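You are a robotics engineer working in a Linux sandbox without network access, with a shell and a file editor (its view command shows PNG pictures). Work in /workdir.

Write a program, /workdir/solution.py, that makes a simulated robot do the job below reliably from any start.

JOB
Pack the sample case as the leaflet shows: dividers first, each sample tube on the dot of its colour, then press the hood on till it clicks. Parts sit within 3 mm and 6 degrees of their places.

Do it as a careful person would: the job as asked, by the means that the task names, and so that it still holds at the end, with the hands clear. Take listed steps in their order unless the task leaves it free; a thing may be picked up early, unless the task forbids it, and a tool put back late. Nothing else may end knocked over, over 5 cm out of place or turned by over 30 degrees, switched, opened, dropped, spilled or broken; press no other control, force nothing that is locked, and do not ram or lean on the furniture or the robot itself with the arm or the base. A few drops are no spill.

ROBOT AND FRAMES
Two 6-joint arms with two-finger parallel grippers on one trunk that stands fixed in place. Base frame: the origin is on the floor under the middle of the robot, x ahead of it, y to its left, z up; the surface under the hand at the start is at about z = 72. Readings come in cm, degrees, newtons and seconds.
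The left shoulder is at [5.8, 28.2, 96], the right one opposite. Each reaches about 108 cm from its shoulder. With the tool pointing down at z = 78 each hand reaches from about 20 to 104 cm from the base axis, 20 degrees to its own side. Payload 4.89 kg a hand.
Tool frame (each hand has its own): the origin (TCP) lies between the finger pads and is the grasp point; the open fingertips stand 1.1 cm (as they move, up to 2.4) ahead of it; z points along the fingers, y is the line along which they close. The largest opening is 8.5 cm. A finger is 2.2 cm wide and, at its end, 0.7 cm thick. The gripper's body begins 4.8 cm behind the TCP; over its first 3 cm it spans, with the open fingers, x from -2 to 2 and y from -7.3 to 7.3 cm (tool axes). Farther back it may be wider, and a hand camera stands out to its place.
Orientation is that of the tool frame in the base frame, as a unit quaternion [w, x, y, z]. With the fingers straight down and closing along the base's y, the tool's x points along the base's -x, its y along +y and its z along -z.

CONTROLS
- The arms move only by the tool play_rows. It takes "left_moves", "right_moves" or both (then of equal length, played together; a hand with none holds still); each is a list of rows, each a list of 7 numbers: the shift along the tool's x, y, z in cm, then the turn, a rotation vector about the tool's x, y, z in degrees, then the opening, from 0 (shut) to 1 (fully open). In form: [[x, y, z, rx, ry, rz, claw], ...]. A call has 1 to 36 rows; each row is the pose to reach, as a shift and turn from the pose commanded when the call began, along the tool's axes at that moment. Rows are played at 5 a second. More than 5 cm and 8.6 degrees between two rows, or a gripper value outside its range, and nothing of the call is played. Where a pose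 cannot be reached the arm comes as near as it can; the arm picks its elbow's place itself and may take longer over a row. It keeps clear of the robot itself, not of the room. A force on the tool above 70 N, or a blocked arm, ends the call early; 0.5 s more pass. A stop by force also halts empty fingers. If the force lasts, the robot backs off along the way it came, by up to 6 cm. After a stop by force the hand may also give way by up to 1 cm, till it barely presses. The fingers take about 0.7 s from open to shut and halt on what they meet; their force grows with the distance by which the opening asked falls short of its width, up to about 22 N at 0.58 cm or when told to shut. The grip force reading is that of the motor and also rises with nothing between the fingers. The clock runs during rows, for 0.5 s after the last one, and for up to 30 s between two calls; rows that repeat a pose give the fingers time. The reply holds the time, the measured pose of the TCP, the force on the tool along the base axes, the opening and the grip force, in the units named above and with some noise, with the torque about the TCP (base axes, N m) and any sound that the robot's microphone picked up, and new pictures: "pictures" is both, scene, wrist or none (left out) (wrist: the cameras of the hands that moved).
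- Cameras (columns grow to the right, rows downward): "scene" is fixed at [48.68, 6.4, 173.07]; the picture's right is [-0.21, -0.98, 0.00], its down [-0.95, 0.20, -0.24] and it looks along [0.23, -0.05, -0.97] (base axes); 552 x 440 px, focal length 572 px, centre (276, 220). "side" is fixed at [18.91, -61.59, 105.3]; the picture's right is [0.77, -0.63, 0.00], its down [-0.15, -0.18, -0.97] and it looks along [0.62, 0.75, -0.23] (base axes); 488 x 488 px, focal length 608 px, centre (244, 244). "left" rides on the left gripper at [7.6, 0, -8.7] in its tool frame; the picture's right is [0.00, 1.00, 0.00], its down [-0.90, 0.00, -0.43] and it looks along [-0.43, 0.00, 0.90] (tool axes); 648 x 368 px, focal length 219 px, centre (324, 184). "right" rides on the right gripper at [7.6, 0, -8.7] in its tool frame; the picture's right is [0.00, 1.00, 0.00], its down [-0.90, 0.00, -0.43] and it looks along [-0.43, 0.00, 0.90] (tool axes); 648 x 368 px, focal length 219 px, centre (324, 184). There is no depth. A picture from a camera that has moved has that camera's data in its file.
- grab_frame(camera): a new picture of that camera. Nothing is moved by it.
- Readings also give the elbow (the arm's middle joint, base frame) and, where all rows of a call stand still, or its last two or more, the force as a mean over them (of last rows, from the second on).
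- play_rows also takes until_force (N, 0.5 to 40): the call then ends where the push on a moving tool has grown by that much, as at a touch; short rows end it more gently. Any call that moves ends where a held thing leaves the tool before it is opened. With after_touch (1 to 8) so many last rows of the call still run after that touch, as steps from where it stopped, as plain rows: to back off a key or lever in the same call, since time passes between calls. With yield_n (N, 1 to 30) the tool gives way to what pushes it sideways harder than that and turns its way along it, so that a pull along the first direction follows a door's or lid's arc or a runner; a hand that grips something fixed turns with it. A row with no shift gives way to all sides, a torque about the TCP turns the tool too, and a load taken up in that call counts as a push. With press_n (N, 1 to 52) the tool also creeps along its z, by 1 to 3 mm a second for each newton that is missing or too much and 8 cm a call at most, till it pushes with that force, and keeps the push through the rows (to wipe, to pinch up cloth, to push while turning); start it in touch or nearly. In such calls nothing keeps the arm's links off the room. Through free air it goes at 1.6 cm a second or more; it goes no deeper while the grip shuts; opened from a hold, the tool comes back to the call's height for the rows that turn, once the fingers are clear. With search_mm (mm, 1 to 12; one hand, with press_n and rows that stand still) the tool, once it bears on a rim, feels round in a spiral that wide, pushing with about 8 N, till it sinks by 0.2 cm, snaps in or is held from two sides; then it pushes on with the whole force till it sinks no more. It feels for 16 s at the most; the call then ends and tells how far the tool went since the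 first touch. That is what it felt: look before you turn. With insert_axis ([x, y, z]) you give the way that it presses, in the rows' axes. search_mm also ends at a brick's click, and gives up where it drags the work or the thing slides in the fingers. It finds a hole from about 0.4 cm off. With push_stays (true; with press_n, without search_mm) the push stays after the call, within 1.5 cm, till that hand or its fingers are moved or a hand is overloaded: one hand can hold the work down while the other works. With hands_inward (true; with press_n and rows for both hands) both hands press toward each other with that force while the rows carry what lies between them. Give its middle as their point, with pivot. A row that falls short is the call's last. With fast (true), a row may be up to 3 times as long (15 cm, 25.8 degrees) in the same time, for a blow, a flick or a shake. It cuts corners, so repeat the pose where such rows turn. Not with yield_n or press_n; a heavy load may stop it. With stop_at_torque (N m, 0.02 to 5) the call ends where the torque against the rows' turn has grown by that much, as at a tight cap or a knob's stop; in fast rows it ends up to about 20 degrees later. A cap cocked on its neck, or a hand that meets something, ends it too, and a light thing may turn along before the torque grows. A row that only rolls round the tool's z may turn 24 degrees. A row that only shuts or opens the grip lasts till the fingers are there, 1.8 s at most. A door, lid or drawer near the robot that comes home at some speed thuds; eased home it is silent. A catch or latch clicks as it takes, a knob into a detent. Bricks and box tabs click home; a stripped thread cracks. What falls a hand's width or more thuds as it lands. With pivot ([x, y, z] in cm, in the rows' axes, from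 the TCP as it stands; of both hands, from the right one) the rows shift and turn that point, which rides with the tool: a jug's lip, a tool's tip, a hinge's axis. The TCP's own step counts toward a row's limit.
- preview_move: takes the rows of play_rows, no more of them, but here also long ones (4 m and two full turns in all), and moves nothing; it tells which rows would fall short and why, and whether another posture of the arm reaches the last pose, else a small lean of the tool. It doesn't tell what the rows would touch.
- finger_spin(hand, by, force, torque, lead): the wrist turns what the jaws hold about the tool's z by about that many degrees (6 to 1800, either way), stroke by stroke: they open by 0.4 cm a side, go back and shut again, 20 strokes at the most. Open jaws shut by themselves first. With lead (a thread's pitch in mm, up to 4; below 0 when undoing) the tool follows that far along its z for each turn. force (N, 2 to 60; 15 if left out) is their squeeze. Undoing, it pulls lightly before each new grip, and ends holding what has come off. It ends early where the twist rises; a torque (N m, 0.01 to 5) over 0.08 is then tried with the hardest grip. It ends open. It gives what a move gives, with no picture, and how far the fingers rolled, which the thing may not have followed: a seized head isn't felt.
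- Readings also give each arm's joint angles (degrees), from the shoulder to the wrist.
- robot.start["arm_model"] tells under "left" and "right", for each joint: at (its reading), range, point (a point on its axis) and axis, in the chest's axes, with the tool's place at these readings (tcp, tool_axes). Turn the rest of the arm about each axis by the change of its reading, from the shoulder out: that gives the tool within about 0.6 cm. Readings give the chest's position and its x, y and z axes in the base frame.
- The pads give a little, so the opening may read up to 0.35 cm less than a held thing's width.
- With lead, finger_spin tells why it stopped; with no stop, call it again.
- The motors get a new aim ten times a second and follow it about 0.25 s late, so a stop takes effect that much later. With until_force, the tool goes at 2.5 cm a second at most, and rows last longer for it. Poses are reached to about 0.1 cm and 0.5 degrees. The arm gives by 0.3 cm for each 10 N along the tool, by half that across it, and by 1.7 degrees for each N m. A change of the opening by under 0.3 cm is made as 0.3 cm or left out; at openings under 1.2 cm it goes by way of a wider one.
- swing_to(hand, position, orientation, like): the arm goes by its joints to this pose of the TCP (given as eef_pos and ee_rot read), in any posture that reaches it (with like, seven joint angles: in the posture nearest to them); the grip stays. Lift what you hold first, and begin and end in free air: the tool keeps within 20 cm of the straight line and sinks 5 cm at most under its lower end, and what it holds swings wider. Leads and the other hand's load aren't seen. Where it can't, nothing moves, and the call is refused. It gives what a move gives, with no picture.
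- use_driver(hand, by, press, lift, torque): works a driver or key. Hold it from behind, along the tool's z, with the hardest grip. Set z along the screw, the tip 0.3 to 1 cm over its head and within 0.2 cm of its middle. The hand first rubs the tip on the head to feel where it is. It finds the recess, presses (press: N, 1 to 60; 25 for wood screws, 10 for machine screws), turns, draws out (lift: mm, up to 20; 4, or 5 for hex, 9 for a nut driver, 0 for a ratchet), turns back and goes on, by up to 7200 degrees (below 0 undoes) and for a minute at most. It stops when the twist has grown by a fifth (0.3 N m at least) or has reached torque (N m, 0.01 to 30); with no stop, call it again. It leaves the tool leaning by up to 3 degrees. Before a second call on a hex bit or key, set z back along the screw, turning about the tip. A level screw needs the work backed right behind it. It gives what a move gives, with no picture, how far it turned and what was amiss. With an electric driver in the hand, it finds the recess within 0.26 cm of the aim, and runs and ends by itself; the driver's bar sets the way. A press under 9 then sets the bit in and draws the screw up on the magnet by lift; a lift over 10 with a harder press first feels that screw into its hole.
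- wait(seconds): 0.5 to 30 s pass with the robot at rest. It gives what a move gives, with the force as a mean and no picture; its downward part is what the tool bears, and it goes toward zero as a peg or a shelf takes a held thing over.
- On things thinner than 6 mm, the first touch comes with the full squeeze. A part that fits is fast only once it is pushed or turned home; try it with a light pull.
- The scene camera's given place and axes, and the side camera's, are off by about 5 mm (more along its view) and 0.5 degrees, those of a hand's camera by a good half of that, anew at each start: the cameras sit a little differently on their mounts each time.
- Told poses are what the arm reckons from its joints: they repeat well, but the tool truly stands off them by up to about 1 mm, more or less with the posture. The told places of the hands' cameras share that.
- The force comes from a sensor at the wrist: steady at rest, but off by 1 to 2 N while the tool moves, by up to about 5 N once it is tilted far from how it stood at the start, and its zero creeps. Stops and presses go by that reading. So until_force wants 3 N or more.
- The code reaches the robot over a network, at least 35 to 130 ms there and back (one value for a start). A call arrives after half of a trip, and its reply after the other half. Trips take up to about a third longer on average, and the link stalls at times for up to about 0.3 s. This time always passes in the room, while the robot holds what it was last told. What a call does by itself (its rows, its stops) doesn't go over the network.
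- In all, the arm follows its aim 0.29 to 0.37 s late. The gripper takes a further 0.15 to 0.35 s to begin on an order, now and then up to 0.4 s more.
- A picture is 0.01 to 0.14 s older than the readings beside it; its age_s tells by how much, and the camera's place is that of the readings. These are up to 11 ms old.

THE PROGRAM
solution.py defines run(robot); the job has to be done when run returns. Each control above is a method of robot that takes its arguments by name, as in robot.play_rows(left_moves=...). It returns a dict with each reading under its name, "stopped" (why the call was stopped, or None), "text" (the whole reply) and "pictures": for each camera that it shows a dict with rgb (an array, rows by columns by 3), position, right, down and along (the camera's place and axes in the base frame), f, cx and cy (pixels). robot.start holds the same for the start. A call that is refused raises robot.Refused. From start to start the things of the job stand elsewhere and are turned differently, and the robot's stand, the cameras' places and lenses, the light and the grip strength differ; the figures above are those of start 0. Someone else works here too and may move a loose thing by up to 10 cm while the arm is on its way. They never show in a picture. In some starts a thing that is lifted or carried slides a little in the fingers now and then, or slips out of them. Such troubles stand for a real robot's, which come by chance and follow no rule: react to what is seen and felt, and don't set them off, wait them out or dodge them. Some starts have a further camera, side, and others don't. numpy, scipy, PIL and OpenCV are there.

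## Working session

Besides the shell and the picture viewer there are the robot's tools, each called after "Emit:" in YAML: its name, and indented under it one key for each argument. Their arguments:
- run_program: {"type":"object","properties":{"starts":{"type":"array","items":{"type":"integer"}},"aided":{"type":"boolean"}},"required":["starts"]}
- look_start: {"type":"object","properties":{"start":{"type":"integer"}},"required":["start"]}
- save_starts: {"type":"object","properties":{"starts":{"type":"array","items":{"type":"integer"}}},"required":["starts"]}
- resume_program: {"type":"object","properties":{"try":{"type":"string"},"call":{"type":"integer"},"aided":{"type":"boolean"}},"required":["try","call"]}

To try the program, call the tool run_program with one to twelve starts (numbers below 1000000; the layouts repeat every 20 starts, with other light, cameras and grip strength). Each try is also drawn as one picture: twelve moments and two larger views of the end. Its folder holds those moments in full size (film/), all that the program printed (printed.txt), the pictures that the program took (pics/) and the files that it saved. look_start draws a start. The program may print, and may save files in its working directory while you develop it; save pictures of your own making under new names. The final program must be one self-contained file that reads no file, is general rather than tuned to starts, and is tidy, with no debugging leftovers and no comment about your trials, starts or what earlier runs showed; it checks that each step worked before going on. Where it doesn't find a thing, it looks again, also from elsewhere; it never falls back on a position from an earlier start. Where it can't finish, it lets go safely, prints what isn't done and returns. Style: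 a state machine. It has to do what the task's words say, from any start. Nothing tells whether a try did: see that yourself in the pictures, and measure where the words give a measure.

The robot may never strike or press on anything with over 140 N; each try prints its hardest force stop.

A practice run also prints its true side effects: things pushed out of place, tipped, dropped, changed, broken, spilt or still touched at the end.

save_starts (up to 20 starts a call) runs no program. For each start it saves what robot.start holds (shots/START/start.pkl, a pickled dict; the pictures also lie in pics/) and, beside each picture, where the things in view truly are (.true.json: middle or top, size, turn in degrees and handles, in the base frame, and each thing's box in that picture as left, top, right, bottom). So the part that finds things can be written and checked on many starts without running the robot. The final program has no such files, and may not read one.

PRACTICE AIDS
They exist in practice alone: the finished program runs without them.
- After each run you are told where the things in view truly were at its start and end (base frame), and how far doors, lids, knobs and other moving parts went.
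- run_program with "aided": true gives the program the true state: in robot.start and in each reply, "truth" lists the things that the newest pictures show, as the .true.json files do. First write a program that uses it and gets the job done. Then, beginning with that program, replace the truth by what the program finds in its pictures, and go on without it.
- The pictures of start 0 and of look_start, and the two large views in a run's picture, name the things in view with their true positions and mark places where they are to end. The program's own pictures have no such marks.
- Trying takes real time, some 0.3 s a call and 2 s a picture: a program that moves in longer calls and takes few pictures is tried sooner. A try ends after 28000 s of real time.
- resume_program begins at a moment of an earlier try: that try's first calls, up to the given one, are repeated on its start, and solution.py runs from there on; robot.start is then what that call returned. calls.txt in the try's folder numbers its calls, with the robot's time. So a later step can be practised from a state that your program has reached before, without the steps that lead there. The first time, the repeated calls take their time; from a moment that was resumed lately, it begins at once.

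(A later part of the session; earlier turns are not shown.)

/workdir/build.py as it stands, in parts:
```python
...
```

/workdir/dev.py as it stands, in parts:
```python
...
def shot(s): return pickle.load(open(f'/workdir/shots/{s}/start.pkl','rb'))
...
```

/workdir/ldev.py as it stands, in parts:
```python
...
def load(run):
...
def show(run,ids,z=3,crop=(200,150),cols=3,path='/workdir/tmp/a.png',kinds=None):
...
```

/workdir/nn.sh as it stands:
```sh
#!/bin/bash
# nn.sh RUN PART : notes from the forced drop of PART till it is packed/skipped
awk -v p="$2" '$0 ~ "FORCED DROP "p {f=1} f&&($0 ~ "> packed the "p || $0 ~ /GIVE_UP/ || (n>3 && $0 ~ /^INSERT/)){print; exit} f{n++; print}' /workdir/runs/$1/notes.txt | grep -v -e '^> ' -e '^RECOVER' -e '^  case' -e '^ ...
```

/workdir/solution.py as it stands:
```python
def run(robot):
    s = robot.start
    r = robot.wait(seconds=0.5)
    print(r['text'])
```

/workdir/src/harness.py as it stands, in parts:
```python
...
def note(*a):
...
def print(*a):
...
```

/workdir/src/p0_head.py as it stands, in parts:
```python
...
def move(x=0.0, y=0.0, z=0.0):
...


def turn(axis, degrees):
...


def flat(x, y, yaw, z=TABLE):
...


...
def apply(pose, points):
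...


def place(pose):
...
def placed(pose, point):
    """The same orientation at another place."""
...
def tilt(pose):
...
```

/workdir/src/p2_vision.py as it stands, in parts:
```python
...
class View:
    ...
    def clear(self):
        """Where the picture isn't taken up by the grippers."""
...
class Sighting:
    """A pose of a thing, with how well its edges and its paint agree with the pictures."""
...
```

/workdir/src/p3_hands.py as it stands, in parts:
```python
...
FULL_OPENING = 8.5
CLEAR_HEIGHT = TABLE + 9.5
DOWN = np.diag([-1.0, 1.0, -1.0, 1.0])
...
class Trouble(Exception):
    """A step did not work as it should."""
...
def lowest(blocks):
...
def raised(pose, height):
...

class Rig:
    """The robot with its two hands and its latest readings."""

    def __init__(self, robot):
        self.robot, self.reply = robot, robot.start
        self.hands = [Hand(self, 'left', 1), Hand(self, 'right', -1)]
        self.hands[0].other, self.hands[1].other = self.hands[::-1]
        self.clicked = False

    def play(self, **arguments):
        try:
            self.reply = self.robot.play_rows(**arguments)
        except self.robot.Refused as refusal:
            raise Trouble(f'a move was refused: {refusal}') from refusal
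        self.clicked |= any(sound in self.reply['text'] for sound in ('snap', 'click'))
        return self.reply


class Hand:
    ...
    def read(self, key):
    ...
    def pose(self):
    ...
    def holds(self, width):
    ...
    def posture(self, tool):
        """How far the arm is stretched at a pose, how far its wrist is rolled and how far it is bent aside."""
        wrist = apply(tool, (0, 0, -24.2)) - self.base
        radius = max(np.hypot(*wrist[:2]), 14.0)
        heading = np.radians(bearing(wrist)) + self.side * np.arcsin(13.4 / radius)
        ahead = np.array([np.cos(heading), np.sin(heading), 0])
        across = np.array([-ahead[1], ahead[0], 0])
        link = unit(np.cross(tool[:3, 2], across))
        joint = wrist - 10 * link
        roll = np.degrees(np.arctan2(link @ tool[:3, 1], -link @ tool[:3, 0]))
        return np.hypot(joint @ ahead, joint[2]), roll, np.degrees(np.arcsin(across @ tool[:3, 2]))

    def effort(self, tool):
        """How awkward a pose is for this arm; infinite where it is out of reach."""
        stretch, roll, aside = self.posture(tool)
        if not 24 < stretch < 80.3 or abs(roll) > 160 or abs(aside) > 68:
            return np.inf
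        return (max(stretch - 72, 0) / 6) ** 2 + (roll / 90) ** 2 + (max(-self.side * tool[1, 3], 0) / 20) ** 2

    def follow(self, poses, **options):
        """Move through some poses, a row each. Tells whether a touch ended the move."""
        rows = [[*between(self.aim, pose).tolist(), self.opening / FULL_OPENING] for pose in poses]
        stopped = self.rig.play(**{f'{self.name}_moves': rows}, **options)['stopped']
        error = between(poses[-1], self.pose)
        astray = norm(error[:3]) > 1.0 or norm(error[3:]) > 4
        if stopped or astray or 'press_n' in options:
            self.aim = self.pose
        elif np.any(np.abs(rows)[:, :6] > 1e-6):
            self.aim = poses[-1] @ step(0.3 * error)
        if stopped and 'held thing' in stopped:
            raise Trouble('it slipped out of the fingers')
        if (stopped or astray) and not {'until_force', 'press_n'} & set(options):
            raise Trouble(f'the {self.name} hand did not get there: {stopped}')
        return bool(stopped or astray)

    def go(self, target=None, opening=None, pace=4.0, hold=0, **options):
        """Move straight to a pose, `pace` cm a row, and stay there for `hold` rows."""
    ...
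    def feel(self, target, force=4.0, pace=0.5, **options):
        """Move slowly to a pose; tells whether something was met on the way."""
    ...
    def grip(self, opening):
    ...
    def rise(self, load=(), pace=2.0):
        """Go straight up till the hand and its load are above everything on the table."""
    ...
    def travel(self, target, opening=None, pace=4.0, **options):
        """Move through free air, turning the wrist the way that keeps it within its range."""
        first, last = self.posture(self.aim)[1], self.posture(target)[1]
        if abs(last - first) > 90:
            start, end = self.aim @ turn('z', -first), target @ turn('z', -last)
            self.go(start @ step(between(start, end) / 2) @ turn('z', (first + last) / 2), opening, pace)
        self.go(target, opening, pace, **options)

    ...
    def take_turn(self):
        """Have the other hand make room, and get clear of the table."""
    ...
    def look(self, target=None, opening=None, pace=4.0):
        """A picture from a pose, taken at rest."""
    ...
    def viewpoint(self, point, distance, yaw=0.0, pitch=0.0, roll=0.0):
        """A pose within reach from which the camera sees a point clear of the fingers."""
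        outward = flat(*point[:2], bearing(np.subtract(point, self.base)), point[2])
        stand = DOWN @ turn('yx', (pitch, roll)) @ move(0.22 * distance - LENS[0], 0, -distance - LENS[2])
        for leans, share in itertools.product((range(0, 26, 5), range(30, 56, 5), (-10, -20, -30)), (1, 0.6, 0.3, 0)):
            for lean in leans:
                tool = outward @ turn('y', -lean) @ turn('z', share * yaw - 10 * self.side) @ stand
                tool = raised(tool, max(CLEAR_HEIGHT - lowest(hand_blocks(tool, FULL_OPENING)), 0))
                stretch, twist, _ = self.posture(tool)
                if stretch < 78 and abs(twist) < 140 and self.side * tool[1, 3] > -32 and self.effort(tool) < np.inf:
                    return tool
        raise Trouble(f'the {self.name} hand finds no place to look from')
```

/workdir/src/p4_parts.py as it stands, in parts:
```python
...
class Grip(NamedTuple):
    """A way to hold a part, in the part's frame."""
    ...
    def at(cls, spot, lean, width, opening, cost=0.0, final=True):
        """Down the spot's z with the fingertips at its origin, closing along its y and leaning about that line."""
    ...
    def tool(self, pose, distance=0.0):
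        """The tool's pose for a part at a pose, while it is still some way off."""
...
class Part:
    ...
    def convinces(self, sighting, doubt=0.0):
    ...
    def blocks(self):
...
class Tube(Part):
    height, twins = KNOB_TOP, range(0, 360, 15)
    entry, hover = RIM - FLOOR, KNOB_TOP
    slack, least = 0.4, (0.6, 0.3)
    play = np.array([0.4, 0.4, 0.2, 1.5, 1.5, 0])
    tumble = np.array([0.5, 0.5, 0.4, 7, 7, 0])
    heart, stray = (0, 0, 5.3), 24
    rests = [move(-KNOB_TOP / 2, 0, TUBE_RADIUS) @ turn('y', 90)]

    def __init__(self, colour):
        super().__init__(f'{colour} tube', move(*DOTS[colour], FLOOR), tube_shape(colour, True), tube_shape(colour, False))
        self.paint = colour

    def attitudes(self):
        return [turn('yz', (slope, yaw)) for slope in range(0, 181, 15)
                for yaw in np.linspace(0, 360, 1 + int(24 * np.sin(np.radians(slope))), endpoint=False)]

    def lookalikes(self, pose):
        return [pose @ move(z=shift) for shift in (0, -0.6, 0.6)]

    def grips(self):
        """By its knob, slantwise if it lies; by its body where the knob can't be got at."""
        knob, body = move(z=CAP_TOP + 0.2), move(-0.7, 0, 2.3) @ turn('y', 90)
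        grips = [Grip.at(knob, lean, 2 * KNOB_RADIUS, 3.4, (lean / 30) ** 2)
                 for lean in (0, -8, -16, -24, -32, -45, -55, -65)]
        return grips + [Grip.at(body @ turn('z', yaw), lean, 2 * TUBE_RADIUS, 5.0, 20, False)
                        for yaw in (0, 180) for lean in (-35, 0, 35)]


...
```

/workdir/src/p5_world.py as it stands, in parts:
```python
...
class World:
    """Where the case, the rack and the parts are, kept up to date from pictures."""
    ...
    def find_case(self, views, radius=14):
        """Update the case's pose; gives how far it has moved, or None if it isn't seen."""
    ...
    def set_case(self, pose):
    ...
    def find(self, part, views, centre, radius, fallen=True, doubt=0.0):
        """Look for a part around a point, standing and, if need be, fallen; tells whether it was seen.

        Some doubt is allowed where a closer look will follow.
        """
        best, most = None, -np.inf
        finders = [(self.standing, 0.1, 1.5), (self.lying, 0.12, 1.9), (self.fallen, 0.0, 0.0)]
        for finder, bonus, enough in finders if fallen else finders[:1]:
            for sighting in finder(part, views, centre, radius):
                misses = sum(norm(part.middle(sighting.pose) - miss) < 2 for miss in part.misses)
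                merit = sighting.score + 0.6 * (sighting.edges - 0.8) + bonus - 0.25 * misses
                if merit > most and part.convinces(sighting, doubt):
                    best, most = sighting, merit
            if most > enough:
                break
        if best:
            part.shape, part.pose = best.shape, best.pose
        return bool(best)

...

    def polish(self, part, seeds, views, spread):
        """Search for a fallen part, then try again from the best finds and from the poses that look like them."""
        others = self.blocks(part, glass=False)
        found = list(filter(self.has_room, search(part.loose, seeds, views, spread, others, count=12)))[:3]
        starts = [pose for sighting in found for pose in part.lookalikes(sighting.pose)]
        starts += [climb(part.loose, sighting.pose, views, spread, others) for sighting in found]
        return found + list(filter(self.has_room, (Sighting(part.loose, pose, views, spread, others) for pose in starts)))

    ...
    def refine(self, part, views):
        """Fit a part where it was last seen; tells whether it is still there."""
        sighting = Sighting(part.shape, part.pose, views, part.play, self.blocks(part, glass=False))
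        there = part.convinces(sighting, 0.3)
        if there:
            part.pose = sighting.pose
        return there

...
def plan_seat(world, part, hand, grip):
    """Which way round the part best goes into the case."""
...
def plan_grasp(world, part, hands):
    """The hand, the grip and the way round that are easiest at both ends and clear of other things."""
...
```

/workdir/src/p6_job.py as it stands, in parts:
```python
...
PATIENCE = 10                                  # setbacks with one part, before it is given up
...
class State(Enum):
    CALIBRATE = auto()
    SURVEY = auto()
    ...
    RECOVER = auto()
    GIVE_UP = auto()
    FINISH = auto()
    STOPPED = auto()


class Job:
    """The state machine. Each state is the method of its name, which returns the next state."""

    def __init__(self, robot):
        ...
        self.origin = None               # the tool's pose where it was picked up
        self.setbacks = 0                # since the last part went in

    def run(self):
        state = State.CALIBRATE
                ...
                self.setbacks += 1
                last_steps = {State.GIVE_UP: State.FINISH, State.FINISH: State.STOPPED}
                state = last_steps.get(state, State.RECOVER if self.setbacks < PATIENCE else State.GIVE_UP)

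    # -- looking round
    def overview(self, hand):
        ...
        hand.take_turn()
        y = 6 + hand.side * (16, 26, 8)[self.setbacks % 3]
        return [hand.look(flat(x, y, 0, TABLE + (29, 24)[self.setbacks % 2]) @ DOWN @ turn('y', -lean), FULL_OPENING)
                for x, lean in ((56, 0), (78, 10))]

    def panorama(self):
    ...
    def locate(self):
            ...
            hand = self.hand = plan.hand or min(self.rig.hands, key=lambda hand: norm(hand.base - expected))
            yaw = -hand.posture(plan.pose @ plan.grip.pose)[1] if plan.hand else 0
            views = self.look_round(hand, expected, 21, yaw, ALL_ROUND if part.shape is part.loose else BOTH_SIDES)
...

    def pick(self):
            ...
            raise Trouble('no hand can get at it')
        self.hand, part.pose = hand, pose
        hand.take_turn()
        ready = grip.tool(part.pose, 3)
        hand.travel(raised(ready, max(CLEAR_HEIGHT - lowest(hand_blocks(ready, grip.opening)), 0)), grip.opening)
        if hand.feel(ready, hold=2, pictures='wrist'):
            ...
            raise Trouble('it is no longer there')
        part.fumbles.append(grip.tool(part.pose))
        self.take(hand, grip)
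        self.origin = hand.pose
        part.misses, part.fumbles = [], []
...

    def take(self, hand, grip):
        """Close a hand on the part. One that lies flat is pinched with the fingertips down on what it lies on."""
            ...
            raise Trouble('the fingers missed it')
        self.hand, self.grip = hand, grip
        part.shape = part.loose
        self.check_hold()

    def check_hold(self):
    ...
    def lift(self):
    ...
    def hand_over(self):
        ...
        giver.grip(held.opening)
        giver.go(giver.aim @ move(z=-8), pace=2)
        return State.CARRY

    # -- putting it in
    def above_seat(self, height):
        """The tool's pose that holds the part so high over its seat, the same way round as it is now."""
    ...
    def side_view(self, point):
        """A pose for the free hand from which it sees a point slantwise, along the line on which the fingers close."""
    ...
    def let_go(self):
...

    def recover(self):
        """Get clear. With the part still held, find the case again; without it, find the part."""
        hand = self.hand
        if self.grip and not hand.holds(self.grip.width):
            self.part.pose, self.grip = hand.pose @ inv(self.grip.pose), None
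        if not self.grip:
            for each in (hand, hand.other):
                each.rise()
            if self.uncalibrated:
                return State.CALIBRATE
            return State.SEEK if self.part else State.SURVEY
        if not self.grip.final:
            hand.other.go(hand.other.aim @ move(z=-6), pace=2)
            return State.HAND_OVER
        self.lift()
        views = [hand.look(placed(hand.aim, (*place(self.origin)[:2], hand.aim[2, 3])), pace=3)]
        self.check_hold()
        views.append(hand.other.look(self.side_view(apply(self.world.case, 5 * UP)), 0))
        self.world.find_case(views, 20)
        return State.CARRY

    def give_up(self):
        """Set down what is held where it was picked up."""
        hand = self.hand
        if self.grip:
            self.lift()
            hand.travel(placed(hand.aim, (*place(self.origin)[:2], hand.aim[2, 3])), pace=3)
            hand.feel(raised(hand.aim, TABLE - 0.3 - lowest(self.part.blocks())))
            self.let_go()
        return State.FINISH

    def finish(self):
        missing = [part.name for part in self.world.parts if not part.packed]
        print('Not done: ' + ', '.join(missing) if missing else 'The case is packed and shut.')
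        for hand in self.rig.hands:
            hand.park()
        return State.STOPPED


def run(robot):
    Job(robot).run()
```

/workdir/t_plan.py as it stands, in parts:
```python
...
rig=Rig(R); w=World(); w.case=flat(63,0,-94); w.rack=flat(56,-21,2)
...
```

```bash
cd /workdir
./nn.sh 018_start114 "green tube" 150 | grep -v "stops so far" | head -24; ./nn.sh 018_start114 "long divider" 150 | grep -v "stops so far" | head -16
```

```text
FORCED DROP green tube u 0.34 [84.79 20.43 89.27]
   #402 l [79.52 17.55 89.23] F [0.2, -0.5, 0.7] T [0.05, 0.03, 0.01] gap 2.13  ['heard: thud']
SEEK green tube left #403 t=1284
  fallen 0.82+0.47 0.43+0.38 0.44+0.32 0.82+0.46 0.69+-0.07 0.64+0.41 0.43+0.37 0.45+0.23 0.41+0.17 0.43+0.25 0.40+0.05 0.44+0.35 0.83+0.46 0.47+0.38 
  find green tube [202, 203, 204] .44+.17 .48+.21 .45+.08 .44+.14 .80+.51 .57+.22 .48+.46 err[ 0.06 -0.01 -0.1 ] tilt 90.1/90 LOOSE
LOCATE green tube left #406 t=1290
  plan ('left', 'cost 36.1 slant 15 width 3.6', False) cpu 2.1
  fallen 0.79+0.58 0.52+0.48 0.46+0.42 0.81+0.56 0.73+0.00 0.63+0.39 0.52+0.47 0.46+0.22 0.47+0.41 0.47+0.43 0.45+0.28 0.45+0.28 0.79+0.56 0.50+0.54 0
  find green tube [205, 206, 207] .47+.19 .44+.22 .42+.18 .79+.58 .41+.42 .41+.48 .79+.56 err[ 0.07 -0.02 -0.11] tilt 90.4/90 LOOSE
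PICK green tube left #409 t=1310
  plan ('left', 'cost 37.0 slant 14 width 3.6', False) cpu 1.7
  refine green tube [208] False .75+-.10 err[ 0.07 -0.02 -0.11] tilt 90.4/90
TROUBLE it is no longer there
SEEK green tube left #412 t=1327
  fallen 0.85+0.61 0.52+0.44 0.46+0.42 0.85+0.60 0.70+-0.00 0.70+0.41 0.53+0.42 0.49+0.27 0.46+0.44 0.47+0.27 0.40+0.29 0.85+0.60 0.84+0.60 0.44+0.42
  find green tube [209, 210, 211] .42+.24 .49+.25 .46+.18 .43+.10 .85+.60 .39+.43 .53+.48 err[ 0.1  -0.04 -0.15] tilt 90.0/90 LOOSE
LOCATE green tube left #415 t=1333
  plan None cpu 0.2
  fallen 0.82+0.61 0.66+0.60 0.50+0.48 0.85+0.59 0.67+0.01 0.67+0.33 0.80+0.61 0.63+0.08 0.66+0.30 0.51+0.49 0.50+0.28 0.51+0.46 0.84+0.58 0.81+0.61 0
  find green tube [212, 213, 214] .42+.23 .46+.19 .39+.10 .85+.60 .48+.42 .43+.36 .85+.59 err[ 0.07 -0.01 -0.1 ] tilt 90.2/90 LOOSE
PICK green tube left #418 t=1348
  plan ('left', 'cost 35.5 slant 15 width 3.6', False) cpu 1.5
  refine green tube [215] False .79+-.10 err[ 0.07 -0.01 -0.1 ] tilt 90.2/90
TROUBLE it is no longer there
FORCED DROP long divider u 0.53 [70.05 -6.35 84.94]
SEEK long divider right #36 t=106
  fallen 0.98+0.64 0.97+0.63 0.86+0.64 0.97+0.63 0.85+0.64 0.97+0.63 0.85+0.64 0.86+0.64 0.97+0.63 0.97+0.63 0.97+0.63 0.85+0.64
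  find long divider [23, 24, 25] 1.00+.68 .73+.04 .35+.40 .35+.40 .33+.33 .35+.32 .22+.37 err[ 0.07 -0.12 -0.06] tilt 87.4/93 LOOSE
LOCATE long divider right #39 t=112
  plan ('right', 'cost 23.3 slant 23 width 2.5', False) cpu 0.6
  fallen 0.42+0.65 0.41+0.66 0.36+0.62 0.43+0.65 0.45+0.65 0.42+0.65 0.43+0.64 0.35+0.62 0.38+0.62 0.41+0.65 0.43+0.65 0.37+0.62
  find long divider [26, 27, 28] False 1.00+.66 .53+.01 .29+.50 .29+.50 .22+.48 .25+.46 .22+.48 
TROUBLE it is not where it was
SEEK long divider right #42 t=141
  fallen 0.98+0.66 0.97+0.66 0.82+0.66 0.97+0.66 0.82+0.66 0.97+0.66 0.82+0.66 0.82+0.66 0.97+0.66 0.97+0.66 0.97+0.66 0.82+0.66
  find long divider [29, 30, 31] 1.00+.64 .74+.04 .33+.43 .34+.41 .27+.36 .29+.31 .29+.33 err[ 0.08 -0.1  -0.06] tilt 90.3/93 LOOSE
LOCATE long divider right #45 t=165
  plan ('right', 'cost 23.2 slant 23 width 2.5', False) cpu 0.5
  fallen 0.39+0.64 0.36+0.65 0.36+0.65 0.38+0.64 0.38+0.64 0.38+0.63 0.35+0.64 0.38+0.65 0.36+0.65 0.39+0.65 0.36+0.64 0.35+0.65
  find long divider [32, 33, 34] False 1.00+.66 .54+.01 .32+.49 .32+.49 .32+.39 .22+.49 .26+.33 
```

```bash
cd /workdir && python - <<'E'
exec(open('ldev.py').read())
show('018_start114',[205,206,208,23,26,27],z=2.5,crop=(210,150))
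E
```

```text
(no output)
```

View /workdir/tmp/a.png

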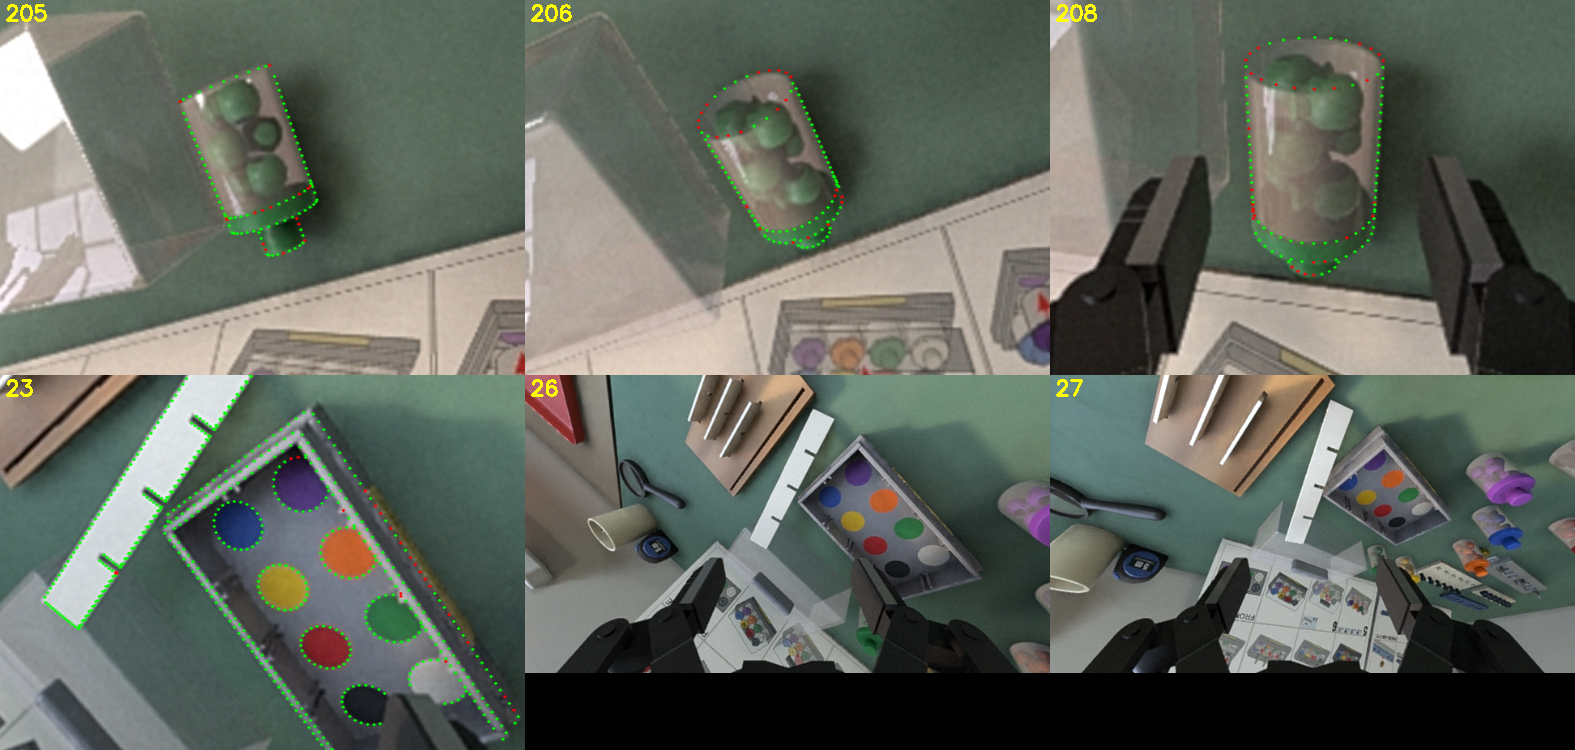

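```bash
cd /workdir && rm -rf old/src_ctx6 && cp -r src old/src_ctx6 && python - <<'E'
import re
def sub(f,a,b,n=1):
    p=f'src/{f}'; s=open(p).read(); assert s.count(a)==n,(f,a,s.count(a)); open(p,'w').write(s.replace(a,b))
H='p3_hands.py'
sub(H,'''class Rig:
''','''class Posture(NamedTuple):
    stretch: float    # from the shoulder to the end of the forearm
    bottom: float     # the height of that end's underside
    roll: float       # of the wrist
    aside: float      # how far the tool points out of the arm's plane


class Rig:
''')
sub(H,'''        """How far the arm is stretched at a pose, how far its wrist is rolled and how far it is bent aside."""
''','''        """How the arm stands when the tool is at a pose."""
''')
sub(H,'''        return np.hypot(joint @ ahead, joint[2]), roll, np.degrees(np.arcsin(across @ tool[:3, 2]))
''','''        return Posture(np.hypot(joint @ ahead, joint[2]), self.base[2] + joint[2] - 6.3, roll,
                       np.degrees(np.arcsin(across @ tool[:3, 2])))
''')
sub(H,'''        """How awkward a pose is for this arm; infinite where it is out of reach."""
        stretch, roll, aside = self.posture(tool)
        if not 24 < stretch < 80.3 or abs(roll) > 160 or abs(aside) > 68:
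''','''        """How awkward a pose is for this arm; infinite where it is out of reach or the forearm comes low."""
        stretch, bottom, roll, aside = self.posture(tool)
        if not 24 < stretch < 80.3 or bottom < CLEAR_HEIGHT or abs(roll) > 160 or abs(aside) > 68:
''')
sub(H,'''        if (stopped or astray) and not {'until_force', 'press_n'} & set(options):
''','''        if stopped and 'blocked' in stopped or (stopped or astray) and not {'until_force', 'press_n'} & set(options):
''')
sub(H,"first, last = self.posture(self.aim)[1], self.posture(target)[1]","first, last = self.posture(self.aim).roll, self.posture(target).roll")
sub(H,'''                stretch, twist, _ = self.posture(tool)
''','''                stretch, _, twist, _ = self.posture(tool)
''')
P='p4_parts.py'
sub(P,'''        """By its knob, slantwise if it lies; by its body where the knob can't be got at."""
        knob, body = move(z=CAP_TOP + 0.2), move(-0.7, 0, 2.3) @ turn('y', 90)
        grips = [Grip.at(knob, lean, 2 * KNOB_RADIUS, 3.4, (lean / 30) ** 2)
                 for lean in (0, -8, -16, -24, -32, -45, -55, -65)]
        return grips + [Grip.at(body @ turn('z', yaw), lean, 2 * TUBE_RADIUS, 5.0, 20, False)
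                        for yaw in (0, 180) for lean in (-35, 0, 35)]
''','''        """By its knob. One that lies, by its body, or slantwise by its knob where the body is hemmed in."""
        knob = move(z=CAP_TOP + 0.2)
        grips = [Grip.at(knob, lean, 2 * KNOB_RADIUS, 3.4, (lean / 30) ** 2) for lean in range(0, -33, -8)]
        grips += [Grip.at(knob, lean, 2 * KNOB_RADIUS, 3.0, 24) for lean in (-45, -55, -65)]
        return grips + [Grip.at(move(-0.7, 0, z) @ turn('yz', (90, 0)) @ turn('z', yaw), lean, 2 * TUBE_RADIUS, opening, cost, False)
                        for z, opening, cost in ((2.3, 5.0, 20), (2.3, 4.3, 21), (1.4, 4.3, 22))
                        for yaw in (0, 180) for lean in (-35, 0, 35)]
'''.replace("turn('yz', (90, 0))","turn('y', 90)"))
W='p5_world.py'
sub(W,'''        finders = [(self.standing, 0.1, 1.5), (self.lying, 0.12, 1.9), (self.fallen, 0.0, 0.0)]
''','''        finders = [(self.standing, 0.1, 1.5), (self.lying, 0.12, 1.9), (self.fallen, 0, 1.9), (self.unmoved, 0, 0)]
''')
sub(W,'''    def polish(self''','''    def unmoved(self, part, views, *_):
        """The sightings of a fallen part where it was last seen."""
        known = part.pose is not None and part.shape is part.loose
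        return self.polish(part, part.pose[None], views, part.tumble) if known else []

    def polish(self''')
sub(W,'''        """Fit a part where it was last seen; tells whether it is still there."""
        sighting = Sighting(part.shape, part.pose, views, part.play, self.blocks(part, glass=False))
        there = part.convinces(sighting, 0.3)
''','''        """Tells whether a part is still where it was last seen; the pose of a standing one is improved."""
        sighting = Sighting(part.shape, part.pose, views, part.play, self.blocks(part, glass=False))
        if part.shape is part.loose:
            return sighting.edges > 0.55 and norm(place(sighting.pose) - place(part.pose)) < 0.8
        there = part.convinces(sighting, 0.3)
''')
J='p6_job.py'
sub(J,'''    GIVE_UP = auto()
''','''    GIVE_UP = auto()
    SET_DOWN = auto()
''')
sub(J,'''                last_steps = {State.GIVE_UP: State.FINISH, State.FINISH: State.STOPPED}
                state = last_steps.get(state, State.RECOVER if self.setbacks < PATIENCE else State.GIVE_UP)
''','''                state = WAY_OUT.get(state, State.RECOVER if self.setbacks < PATIENCE else State.GIVE_UP)
''')
sub(J,'''class Job:
''','''WAY_OUT = {State.GIVE_UP: State.SET_DOWN, State.SET_DOWN: State.FINISH, State.FINISH: State.STOPPED}


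class Job:
''')
sub(J,'''        y = 6 + hand.side * (16, 26, 8)[self.setbacks % 3]
        return [hand.look(flat(x, y, 0, TABLE + (29, 24)[self.setbacks % 2]) @ DOWN @ turn('y', -lean), FULL_OPENING)
                for x, lean in ((56, 0), (78, 10))]
''','''        y, z = 6 + hand.side * (16, 26, 8)[self.setbacks % 3], TABLE + (29, 24)[self.setbacks % 2]
        stands = ((44, 0), (60, 0), (78, 10)) if self.setbacks else ((56, 0), (78, 10))
        return [hand.look(flat(x, y, 0, z) @ DOWN @ turn('y', -lean), FULL_OPENING) for x, lean in stands]
''')
sub(J,"yaw = -hand.posture(plan.pose @ plan.grip.pose)[1] if","yaw = -hand.posture(plan.pose @ plan.grip.pose).roll if")
sub(J,'''        self.hand, part.pose = hand, pose
        hand.take_turn()
''','''        self.hand, part.pose = hand, pose
        part.fumbles.append(grip.tool(pose))
        hand.take_turn()
''')
sub(J,'''        part.fumbles.append(grip.tool(part.pose))
        self.take(hand, grip)
''','''        self.take(hand, grip)
''')
s=open('src/'+J).read()
i=s.index("    def recover(self):"); j=s.index("    def finish(self):")
s=s[:i]+'''    def recover(self):
        """Get clear. With the part still held, find the case again, and now and then start afresh with the part."""
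        hand, world = self.hand, self.world
        if self.grip and not hand.holds(self.grip.width):
            self.part.pose, self.grip = hand.pose @ inv(self.grip.pose), None
        if not self.grip:
            for each in (hand, hand.other):
                each.rise()
            if self.uncalibrated:
                return State.CALIBRATE
            return State.SEEK if self.part else State.SURVEY
        if not self.grip.final:
            hand.other.go(hand.other.aim @ move(z=-6), pace=2)
        if self.setbacks % 4 == 3:
            self.take_back()
            self.put_down()
            return State.LOCATE
        if not self.grip.final:
            return State.HAND_OVER
        self.lift()
        views = [hand.look(hand.viewpoint(place(world.case), 34), pace=3)]
        self.check_hold()
        views.append(hand.other.look(self.side_view(apply(world.case, 5 * UP)), 0))
        world.find_case(views, 20)
        return State.CARRY

    def take_back(self):
        """Bring the held part over the place where it was picked up."""
        self.lift()
        origin = self.origin if self.origin_hand is self.hand else self.hand.aim
        self.hand.travel(placed(origin, (*place(self.origin)[:2], self.hand.aim[2, 3])), pace=3)
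        self.check_hold()

    def put_down(self):
        """Lower the held part till it rests on something, and let go."""
        try:
            self.hand.feel(raised(self.hand.aim, TABLE - 0.3 - lowest(self.part.blocks())))
        finally:
            self.part.pose = self.hand.pose @ inv(self.grip.pose)
            self.let_go()

    def give_up(self):
        if self.grip:
            self.take_back()
        return State.SET_DOWN

    def set_down(self):
        if self.grip:
            self.put_down()
        return State.FINISH

'''+s[j:]
open('src/'+J,'w').write(s)
E
grep -n "origin" src/*.py | cut -c1-170
```

```text
src/harness.py:85:                                      hand=j.rig.hands.index(j.hand) if j.hand else None, grip=j.grip and tuple(j.grip), origin=j.origin, clicked=j.rig.
src/harness.py:104:    j.grip, j.origin, j.rig.clicked = s['grip'] and Grip(*s['grip']), s['origin'], s['clicked']; j.uncalibrated = j.rig.hands[2 - s['uncal']:]
src/p1_shapes.py:41:    """A thing's edges, its painted spots and its bulk, in its own frame (origin at its foot).
src/p4_parts.py:18:        """Down the spot's z with the fingertips at its origin, closing along its y and leaning about that line."""
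src/p6_job.py:40:        self.origin = None               # the tool's pose where it was picked up
src/p6_job.py:169:        self.origin = hand.pose
src/p6_job.py:396:        origin = self.origin if self.origin_hand is self.hand else self.hand.aim
src/p6_job.py:397:        self.hand.travel(placed(origin, (*place(self.origin)[:2], self.hand.aim[2, 3])), pace=3)
```

```bash
cd /workdir && python - <<'E'
def sub(f,a,b,n=1):
    p=f'src/{f}'; s=open(p).read(); assert s.count(a)==n,(f,a,s.count(a)); open(p,'w').write(s.replace(a,b))
J='p6_job.py'
sub(J,'''        origin = self.origin if self.origin_hand is self.hand else self.hand.aim
        self.hand.travel(placed(origin, (*place(self.origin)[:2], self.hand.aim[2, 3])), pace=3)
''','''        self.hand.travel(raised(self.origin, self.hand.aim[2, 3] - self.origin[2, 3]), pace=3)
''')
sub(J,'''        giver.go(giver.aim @ move(z=-8), pace=2)
''','''        giver.go(giver.aim @ move(z=-8), pace=2)
        self.origin = placed(self.above_seat(0), place(self.origin))
''')
sub(J,'''        """Get clear. With the part still held, find the case again, and now and then start afresh with the part."""
        hand, world = self.hand, self.world
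        if self.grip and not hand.holds(self.grip.width):
            self.part.pose, self.grip = hand.pose @ inv(self.grip.pose), None
        if not self.grip:
''','''        """Get clear. A lost part is sought; with one still held, the case is. After some tries it is taken anew."""
        hand, world = self.hand, self.world
        if not self.holding():
''')
sub(J,'''        if self.setbacks % 4 == 3:
''','''        self.retries += 1
        if self.retries == 3:
''')
sub(J,'''    def recover(self):
''','''    def holding(self):
        if self.grip and not self.hand.holds(self.grip.width):
            self.part.pose, self.grip = self.hand.pose @ inv(self.grip.pose), None
        return self.grip is not None

    def recover(self):
''')
sub(J,'''        if self.grip:
            self.take_back()
''','''        if self.holding():
            self.take_back()
''')
sub(J,'''        if self.grip:
            self.put_down()
''','''        if self.holding():
            self.put_down()
''')
sub(J,'''        self.hand, self.grip = hand, grip
''','''        self.hand, self.grip, self.retries = hand, grip, 0
''')
sub(J,'''        self.setbacks = 0                # since the last part went in
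''','''        self.setbacks = 0                # since the last part went in
        self.retries = 0                 # since the hand took hold
''')
E
cat > tmp/fake.py <<'E'
# beliefs are displaced, as if the worker had moved things; forced refusals to exercise put-back and give-up
def EXTRA(j):
    rng = np.random.default_rng(int(abs(j.rig.reply['right_eef_pos'][0]) * 100)); w = j.world
    def shove(pose, d):
        a = rng.uniform(0, 6.28); return placed(turn('z', rng.uniform(-25, 25)) @ pose, place(pose) + (d * np.cos(a), d * np.sin(a), 0))
    todo = {('carry', 'long divider'): 'case', ('insert', 'first short divider'): 'case', ('locate', 'second short divider'): 'rack', ('pick', 'third short divider'): 'rack',
            ('carry', 'black tube'): 'case', ('pick', 'red tube'): 'part', ('locate', 'yellow tube'): 'part', ('insert', 'blue tube'): 'case', ('carry', 'hood'): 'case', ('pick', 'hood'): 'part',
            ('insert', 'second short divider'): 'refuse', ('insert', 'purple tube'): 'refuse', ('locate', 'green tube'): 'case'}
    left = {}
    def mk(n, old):
        def new():
            key = (n, j.part.name); what = todo.pop(key, None)
            if what: note('FAKE', key, what)
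            if what == 'case': w.set_case(shove(w.case, 9.5 if n != 'insert' else 4))
            if what == 'part': j.part.pose = shove(j.part.pose, 9.5)
            if what == 'rack':
                r = shove(w.rack, 9.5)
                for p in w.parts:
                    if isinstance(p, Divider) and not p.packed: p.pose = r @ inv(w.rack) @ p.pose
                w.rack = r
            if what == 'refuse': left[key] = 3
            if left.get(key): left[key] -= 1; raise Trouble('faked refusal')
            return old()
        return new
    for n in ('carry', 'insert', 'locate', 'pick'): setattr(j, n, mk(n, getattr(j, n)))
E
python - <<'E'
import os; os.chdir('/workdir')
exec(open('ldev.py').read())
E
cat t_plan.py | head -40
```

```text
exec(open('ldev.py').read())
class R: 
    start=shot(2)
rig=Rig(R); w=World(); w.case=flat(63,0,-94); w.rack=flat(56,-21,2)
def T(part,pose):
    part.pose=pose; t=time.time(); p=plan_grasp(w,part,rig.hands)
    print(part.name, p.hand and (p.hand.name,'%.1f'%p.cost,'slant %.0f'%(180-tilt(p.pose@p.grip.pose)),'lean %.0f'%(180-tilt(p.grip.pose)),p.grip.width,p.grip.final),'%.1fs'%(time.time()-t))
    if p.hand and not p.grip.final:
        h=plan_hand_over(w,part,p.hand,p.grip); print('   ho',h.hand.name,'%.1f'%h.cost,p.hand.posture(h.pose@p.grip.pose),h.hand.posture(h.pose@h.grip.pose),(h.pose@p.grip.pose)[:3,2],(h.pose@h.grip.pose)[:3,2])
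    part.pose=None
P=w.parts
T(P[0],w.rack@move(0,4.5,.5)); T(P[1],w.rack@move(0,-4.5,.5))
for yaw in (0,60,120): 
    T(P[0],flat(75,-14,yaw,72.15)@turn('x',90)); T(P[1],flat(75,-14,yaw,72.15)@turn('x',-90))
for p in P[:4]: p.packed=True
w.set_case(w.case)
T(P[4],flat(60,15,0))
for yaw in range(0,360,45): T(P[4],flat(75,18,yaw,73.79)@turn('y',90))
T(P[-1],flat(78,-8,-80))
```

```bash
cd /workdir && cat vdev.py | head -30; cat > t_all.py <<'E'
exec(open('ldev.py').read())
import json
for n in range(20):
    class R: start=shot(n)
    rig=Rig(R); w=World()
    T=json.load(open(glob.glob(f'shots/{n}/**/*scene*.true.json',recursive=True)[0])); T=T['things'] if isinstance(T,dict) else T
    g=lambda name:[t for t in T if t['name'].endswith(name)]
    P=lambda t,z=TABLE:flat(*t['centre'][:2],t['yaw'] if 'yaw' in t else t['turn'],z)
    try: w.case=P(g('sample case')[0]); w.rack=P(g('divider rack')[0])
    except Exception as e: print(n,'skip',e); continue
    ts=g('long divider')+g('short divider')+g('sample tube')+g('case hood')
    if len(ts)!=13: print(n,'only',len(ts)); continue
    ts[8:12]=ts[8:12][::-1]
    for p,t in zip(w.parts,ts): p.pose=P(t,TABLE+.5*isinstance(p,Divider))
    out=[];low=99
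    for p in w.parts:
        pl=plan_grasp(w,p,rig.hands)
        if pl.hand:
            s=plan_seat(w,p,pl.hand,pl.grip); low=min(low,pl.hand.posture(pl.pose@pl.grip.pose).bottom,pl.hand.posture(s.pose@pl.grip.pose).bottom)
            out.append('%s%.0f/%.0f'%(pl.hand.name[0],pl.cost,180-tilt(pl.grip.pose)))
        else: out.append('NONE')
        p.packed=True; w.set_case(w.case)
    print(n,' '.join(out),'low %.1f'%low)
E
python t_all.py
```

```text
import pickle,json,glob,time,sys
for f in ('p0_head','p1_shapes','p2_vision'): exec(open(f'/workdir/src/{f}.py').read())
from dev import shot,things,sheet
np.set_printoptions(precision=2,suppress=True,linewidth=170)
def tool(p,R):
    T=move(*p); T[:3,:3]=R; return T
def mkview(l,mount=None):
    pic=l['pic']; v=View(pic,np.zeros(6) if mount is None else mount)
    T=l['T'] if 'T' in l else tool(l['p'],l['R'])
    v.blocks=[b.at(T) for b in finger_blocks(l['gap'])]; return v
def startviews(s):
    S=shot(s); out=[]
    for h in ('left','right'):
        q=S[h+'_ee_rot']; R=Rotation.from_quat([*q[1:],q[0]]).as_matrix()
        out.append(mkview(dict(pic=S['pictures'][h],p=S[h+'_eef_pos'],R=R,gap=S[h+'_finger_gap'])))
    return out
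def draw(view,items,z=2,crop=None,others=(),mask=False):
    im=view.rgb.copy()
    if mask: im[~view.clear]=(im[~view.clear]*.6+(90,0,90)).astype(np.uint8)
    im=cv2.resize(im,None,fx=z,fy=z,interpolation=cv2.INTER_CUBIC); P=[]
    for shape,pose in items:
        pts,pix,nn,sg=view.outline(shape,pose,others); P.append(view.project(apply(pose,shape.edges[:,:3])))
        if not len(pts): continue
        off,st=view.trace(pix,nn,sg,2)
        for p,o,s in zip(pix,off,st):
            cv2.circle(im,tuple(((p+.5)*z*16-8).astype(int).tolist()),14,(0,255,0) if abs(o)<.9 and s>.015 else (255,0,0),-1,cv2.LINE_AA,4)
    if crop:
        c=np.vstack(P).mean(0) if crop is True or len(crop)==2 else crop[2:]; w,h=(200,150) if crop is True else crop[:2]
        x0=int(np.clip(c[0]-w/2,0,648-w)*z); y0=int(np.clip(c[1]-h/2,0,368-h)*z); im=im[y0:y0+int(h*z),x0:x0+int(w*z)]
    return im
0 r1/0 r0/0 r0/0 r0/0 l0/0 l0/0 l0/0 l0/0 l0/0 l0/0 l0/0 l0/0 l3/10 low 93.8
1 r0/0 r1/0 r1/0 r1/0 l0/0 l0/0 l0/0 l1/8 l0/0 l0/0 l0/0 l0/0 l2/0 low 93.8
2 r1/0 r0/0 r0/0 r0/0 l0/0 l0/0 l0/0 l0/0 l0/0 l0/0 l0/0 l0/0 r2/0 low 93.8
3 skip list index out of range
4 l1/0 r1/0 l1/0 l0/0 l0/0 l0/0 l0/0 l0/0 l0/0 l0/0 l0/0 l1/8 l2/0 low 93.8
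5 r1/0 l2/12 l1/0 l0/0 l0/0 l0/0 l0/0 l0/0 l0/0 l0/0 l0/0 l0/0 l2/0 low 91.4
6 skip list index out of range
7 r1/0 r1/0 r0/0 r0/0 l0/0 l0/8 l0/0 l0/0 l0/0 l0/8 l0/0 l0/0 r3/10 low 93.8
8 r1/0 l1/0 r1/0 r0/0 l0/0 l0/0 l0/0 l0/0 l0/0 l0/0 l0/0 l0/0 l2/0 low 93.8
9 r0/0 r1/0 r1/0 r1/0 l2/16 l0/0 l0/0 l0/0 l0/0 l0/0 l0/0 l0/0 l7/30 low 92.8
10 l0/0 r0/0 r1/0 r1/0 l0/0 l0/0 l0/0 l0/0 l0/0 l0/0 l0/0 l0/0 l1/0 low 93.8
11 r1/0 r0/0 r0/0 r0/0 l1/8 l0/0 l0/0 l0/0 l0/0 l0/0 l0/0 l0/0 r2/10 low 93.8
12 r0/0 r1/0 r1/0 r1/0 l0/0 l0/0 l0/0 l0/0 l0/0 l0/0 l0/0 l0/0 l1/0 low 93.8
13 skip list index out of range
14 r1/0 r1/0 r1/0 r0/0 l0/0 l0/0 l0/0 l0/0 l0/0 l0/0 l0/0 l0/0 l2/0 low 93.8
15 skip list index out of range
16 r1/0 r0/0 r1/0 l1/0 l0/0 l0/0 l0/0 l0/0 l0/0 l0/0 l0/0 l0/0 l1/0 low 93.8
17 skip list index out of range
18 r0/0 r1/0 r1/0 r1/0 l0/0 l2/8 l0/0 l0/0 l0/8 l0/0 l1/8 l3/16 r7/30 low 92.6
19 skip list index out of range
```

```bash
cd /workdir && python build.py extra tmp/fake.py
```

```text
1827 lines
```

Emit:
run_program:
  starts: [117,118,119]
  aided: true

```text
start 117: the program ran to its end; ended at 961 s after 445 calls; force stops 0; side effects: none; picture: runs/020_start117/film.png
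truly, at the start (base frame, cm): sample case middle [68.9, 12.8, 73.5], turned -88.0 degrees; long divider middle [70.7, -4.3, 73.7], turned -11.0 degrees; short divider middle [69.0, -13.1, 73.7], turned -11.0 degrees; short divider middle [69.6, -10.2, 73.7], turned -11.0 degrees; short divider middle [70.1, -7.2, 73.7], turned -11.0 degrees; sample tube middle [57.0, 9.6, 75.3], turned 113.0 degrees; sample tube middle [57.4, 44.2, 75.3], turned -38.0 degrees; sample tube middle [85.1, 22.4, 75.3], turned -91.0 degrees; sample tube middle [69.3, 26.9, 75.3], turned 150.0 degrees; sample tube middle [87.6, 33.2, 75.3], turned 118.0 degrees; sample tube middle [49.8, 24.8, 75.3], turned -46.0 degrees; sample tube middle [65.5, 33.9, 75.3], turned 155.0 degrees; sample tube middle [57.3, 24.2, 75.3], turned 50.0 degrees; case hood middle [81.5, 9.7, 76.1], turned -90.0 degrees; thumb nut middle [67.0, 40.7, 72.8], turned 0.0 degrees; divider rack middle [69.8, -8.7, 72.6], turned -11.0 degrees
truly, at the end (base frame, cm): sample case middle [68.8, 12.8, 73.5], turned -88.0 degrees; long divider middle [68.8, 12.8, 73.7], turned -88.0 degrees; short divider middle [68.7, 17.0, 73.7], turned 2.0 degrees; short divider middle [69.0, 8.6, 73.7], turned 2.0 degrees; short divider middle [68.8, 12.8, 73.7], turned 1.0 degrees; sample tube middle [70.8, 19.1, 75.8], turned 115.0 degrees; sample tube middle [70.9, 14.9, 75.8], turned -51.0 degrees; sample tube middle [71.0, 10.7, 75.8], turned -88.0 degrees; sample tube middle [71.1, 6.5, 75.8], turned 152.0 degrees; sample tube middle [66.6, 19.0, 75.8], turned 120.0 degrees; sample tube middle [66.6, 14.8, 75.8], turned -45.0 degrees; sample tube middle [66.9, 10.6, 75.8], turned 156.0 degrees; sample tube middle [67.0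, 6.4, 75.8], turned 38.0 degrees; case hood middle [68.8, 12.8, 77.7], turned -88.0 degrees; duster middle [65.2, -55.9, 73.7], its own corners [[69.1, -46.8, 72.1], [64.3, -54.4, 72.0], [69.0, -57.9, 74.8], [68.3, -53.0, 72.2]], 29% lying open; thumb nut middle [67.0, 40.7, 72.8], turned 0.0 degrees
insert first short divider: the case is not where it was
insert second short divider: faked refusal
insert second short divider: faked refusal
insert second short divider: faked refusal
pick third short divider: it is no longer there
pick red tube: it is no longer there
insert blue tube: the case is not where it was
insert purple tube: faked refusal
insert purple tube: faked refusal
insert purple tube: faked refusal
pick hood: it is no longer there
The case is packed and shut.
calls 445 pics 202 cpu 78 t 961

start 118: the program ran to its end; ended at 1012 s after 460 calls; force stops 0; side effects: none; picture: runs/020_start118/film.png
truly, at the start (base frame, cm): sample case middle [75.6, 0.8, 73.5], turned 31.0 degrees; long divider middle [77.5, -18.1, 73.7], turned 13.0 degrees; short divider middle [79.6, -26.9, 73.7], turned 13.0 degrees; short divider middle [78.9, -23.9, 73.7], turned 13.0 degrees; short divider middle [78.2, -21.0, 73.7], turned 13.0 degrees; sample tube middle [83.4, 14.0, 75.3], turned 138.0 degrees; sample tube middle [97.9, 32.3, 75.3], turned -89.0 degrees; sample tube middle [59.8, 13.6, 75.3], turned -169.0 degrees; sample tube middle [77.6, 23.2, 75.3], turned -98.0 degrees; sample tube middle [96.7, 12.7, 75.3], turned 140.0 degrees; sample tube middle [89.9, 13.9, 75.3], turned -91.0 degrees; sample tube middle [71.8, 14.7, 75.3], turned -31.0 degrees; sample tube middle [88.9, 23.3, 75.3], turned -117.0 degrees; case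 hood middle [93.5, -3.8, 76.1], turned 83.0 degrees; divider rack middle [78.5, -22.5, 72.6], turned 13.0 degrees; thumb nut middle [77.0, 30.7, 72.8], turned 0.0 degrees
truly, at the end (base frame, cm): sample case middle [75.7, 0.8, 73.5], turned 32.0 degrees; long divider middle [75.7, 0.9, 73.7], turned 32.0 degrees; short divider middle [72.1, -1.4, 73.7], turned -58.0 degrees; short divider middle [79.2, 3.0, 73.7], turned -59.0 degrees; short divider middle [75.7, 0.8, 73.7], turned -59.0 degrees; sample tube middle [69.2, -0.7, 75.8], turned 124.0 degrees; sample tube middle [72.7, 1.5, 75.8], turned -103.0 degrees; sample tube middle [76.4, 3.7, 75.8], turned -151.0 degrees; sample tube middle [79.9, 5.9, 75.8], turned -96.0 degrees; sample tube middle [71.4, -4.2, 75.8], turned 126.0 degrees; sample tube middle [74.9, -2.0, 75.8], turned -104.0 degrees; sample tube middle [78.5, 0.1, 75.8], turned -74.0 degrees; sample tube middle [82.0, 2.4, 75.8], turned -116.0 degrees; case hood middle [75.7, 0.8, 77.7], turned 32.0 degrees; duster middle [75.2, -65.9, 73.7], its own corners [[79.1, -56.8, 72.1], [74.3, -64.4, 72.0], [79.0, -67.9, 74.8], [78.3, -63.0, 72.2]], 29% lying open
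insert first short divider: the case is not where it was
insert second short divider: faked refusal
insert second short divider: faked refusal
insert second short divider: faked refusal
pick third short divider: it is no longer there
pick red tube: it is no longer there
insert blue tube: the case is not where it was
insert purple tube: faked refusal
insert purple tube: faked refusal
insert purple tube: faked refusal
pick hood: it is no longer there
carry hood: the case is not in sight
The case is packed and shut.
calls 460 pics 206 cpu 90 t 1012

start 119: the program ran to its end; ended at 977 s after 450 calls; force stops 0; side effects: none; picture: runs/020_start119/film.png
truly, at the start (base frame, cm): sample case middle [74.5, 9.2, 73.5], turned -92.0 degrees; long divider middle [70.6, -4.3, 73.7], turned -1.0 degrees; short divider middle [70.4, -13.3, 73.7], turned -1.0 degrees; short divider middle [70.5, -10.3, 73.7], turned -1.0 degrees; short divider middle [70.5, -7.3, 73.7], turned -1.0 degrees; sample tube middle [87.8, 32.8, 75.3], turned 123.0 degrees; sample tube middle [55.7, 32.5, 75.3], turned -137.0 degrees; sample tube middle [91.2, 25.5, 75.3], turned -113.0 degrees; sample tube middle [70.5, 26.5, 75.3], turned 9.0 degrees; sample tube middle [90.2, 46.4, 75.3], turned -126.0 degrees; sample tube middle [77.4, 30.5, 75.3], turned 114.0 degrees; sample tube middle [59.8, 16.9, 75.3], turned 70.0 degrees; sample tube middle [58.4, 9.5, 75.3], turned -128.0 degrees; case hood middle [87.6, 7.2, 76.1], turned -93.0 degrees; divider rack middle [70.5, -8.8, 72.6], turned -1.0 degrees; thumb nut middle [72.0, 40.7, 72.8], turned 0.0 degrees
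truly, at the end (base frame, cm): sample case middle [74.4, 9.4, 73.5], turned -92.0 degrees; long divider middle [74.5, 9.4, 73.7], turned -92.0 degrees; short divider middle [74.6, 13.6, 73.7], turned -2.0 degrees; short divider middle [74.3, 5.2, 73.7], turned -2.0 degrees; short divider middle [74.5, 9.4, 73.7], turned -2.0 degrees; sample tube middle [76.7, 15.6, 75.8], turned 105.0 degrees; sample tube middle [76.6, 11.4, 75.8], turned -138.0 degrees; sample tube middle [76.5, 7.2, 75.8], turned -116.0 degrees; sample tube middle [76.3, 3.0, 75.8], turned 6.0 degrees; sample tube middle [72.5, 15.7, 75.8], turned -143.0 degrees; sample tube middle [72.3, 11.6, 75.8], turned 112.0 degrees; sample tube middle [72.2, 7.3, 75.8], turned 83.0 degrees; sample tube middle [72.1, 3.1, 75.8], turned -130.0 degrees; case hood middle [74.4, 9.4, 77.7], turned -92.0 degrees; duster middle [70.2, -55.9, 73.7], its own corners [[74.1, -46.8, 72.1], [69.3, -54.4, 72.0], [74.0, -57.9, 74.8], [73.3, -53.0, 72.2]], 29% lying open; thumb nut middle [72.0, 40.7, 72.8], turned 0.0 degrees
insert first short divider: the case is not where it was
insert second short divider: faked refusal
insert second short divider: faked refusal
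insert second short divider: faked refusal
pick third short divider: it is no longer there
pick red tube: it is no longer there
pick yellow tube: it is no longer there
insert blue tube: the case is not where it was
insert purple tube: faked refusal
insert purple tube: faked refusal
insert purple tube: faked refusal
pick hood: it is no longer there
The case is packed and shut.
calls 450 pics 208 cpu 85 t 977
```

```bash
cd /workdir && python build.py
```

```text
1802 lines
```

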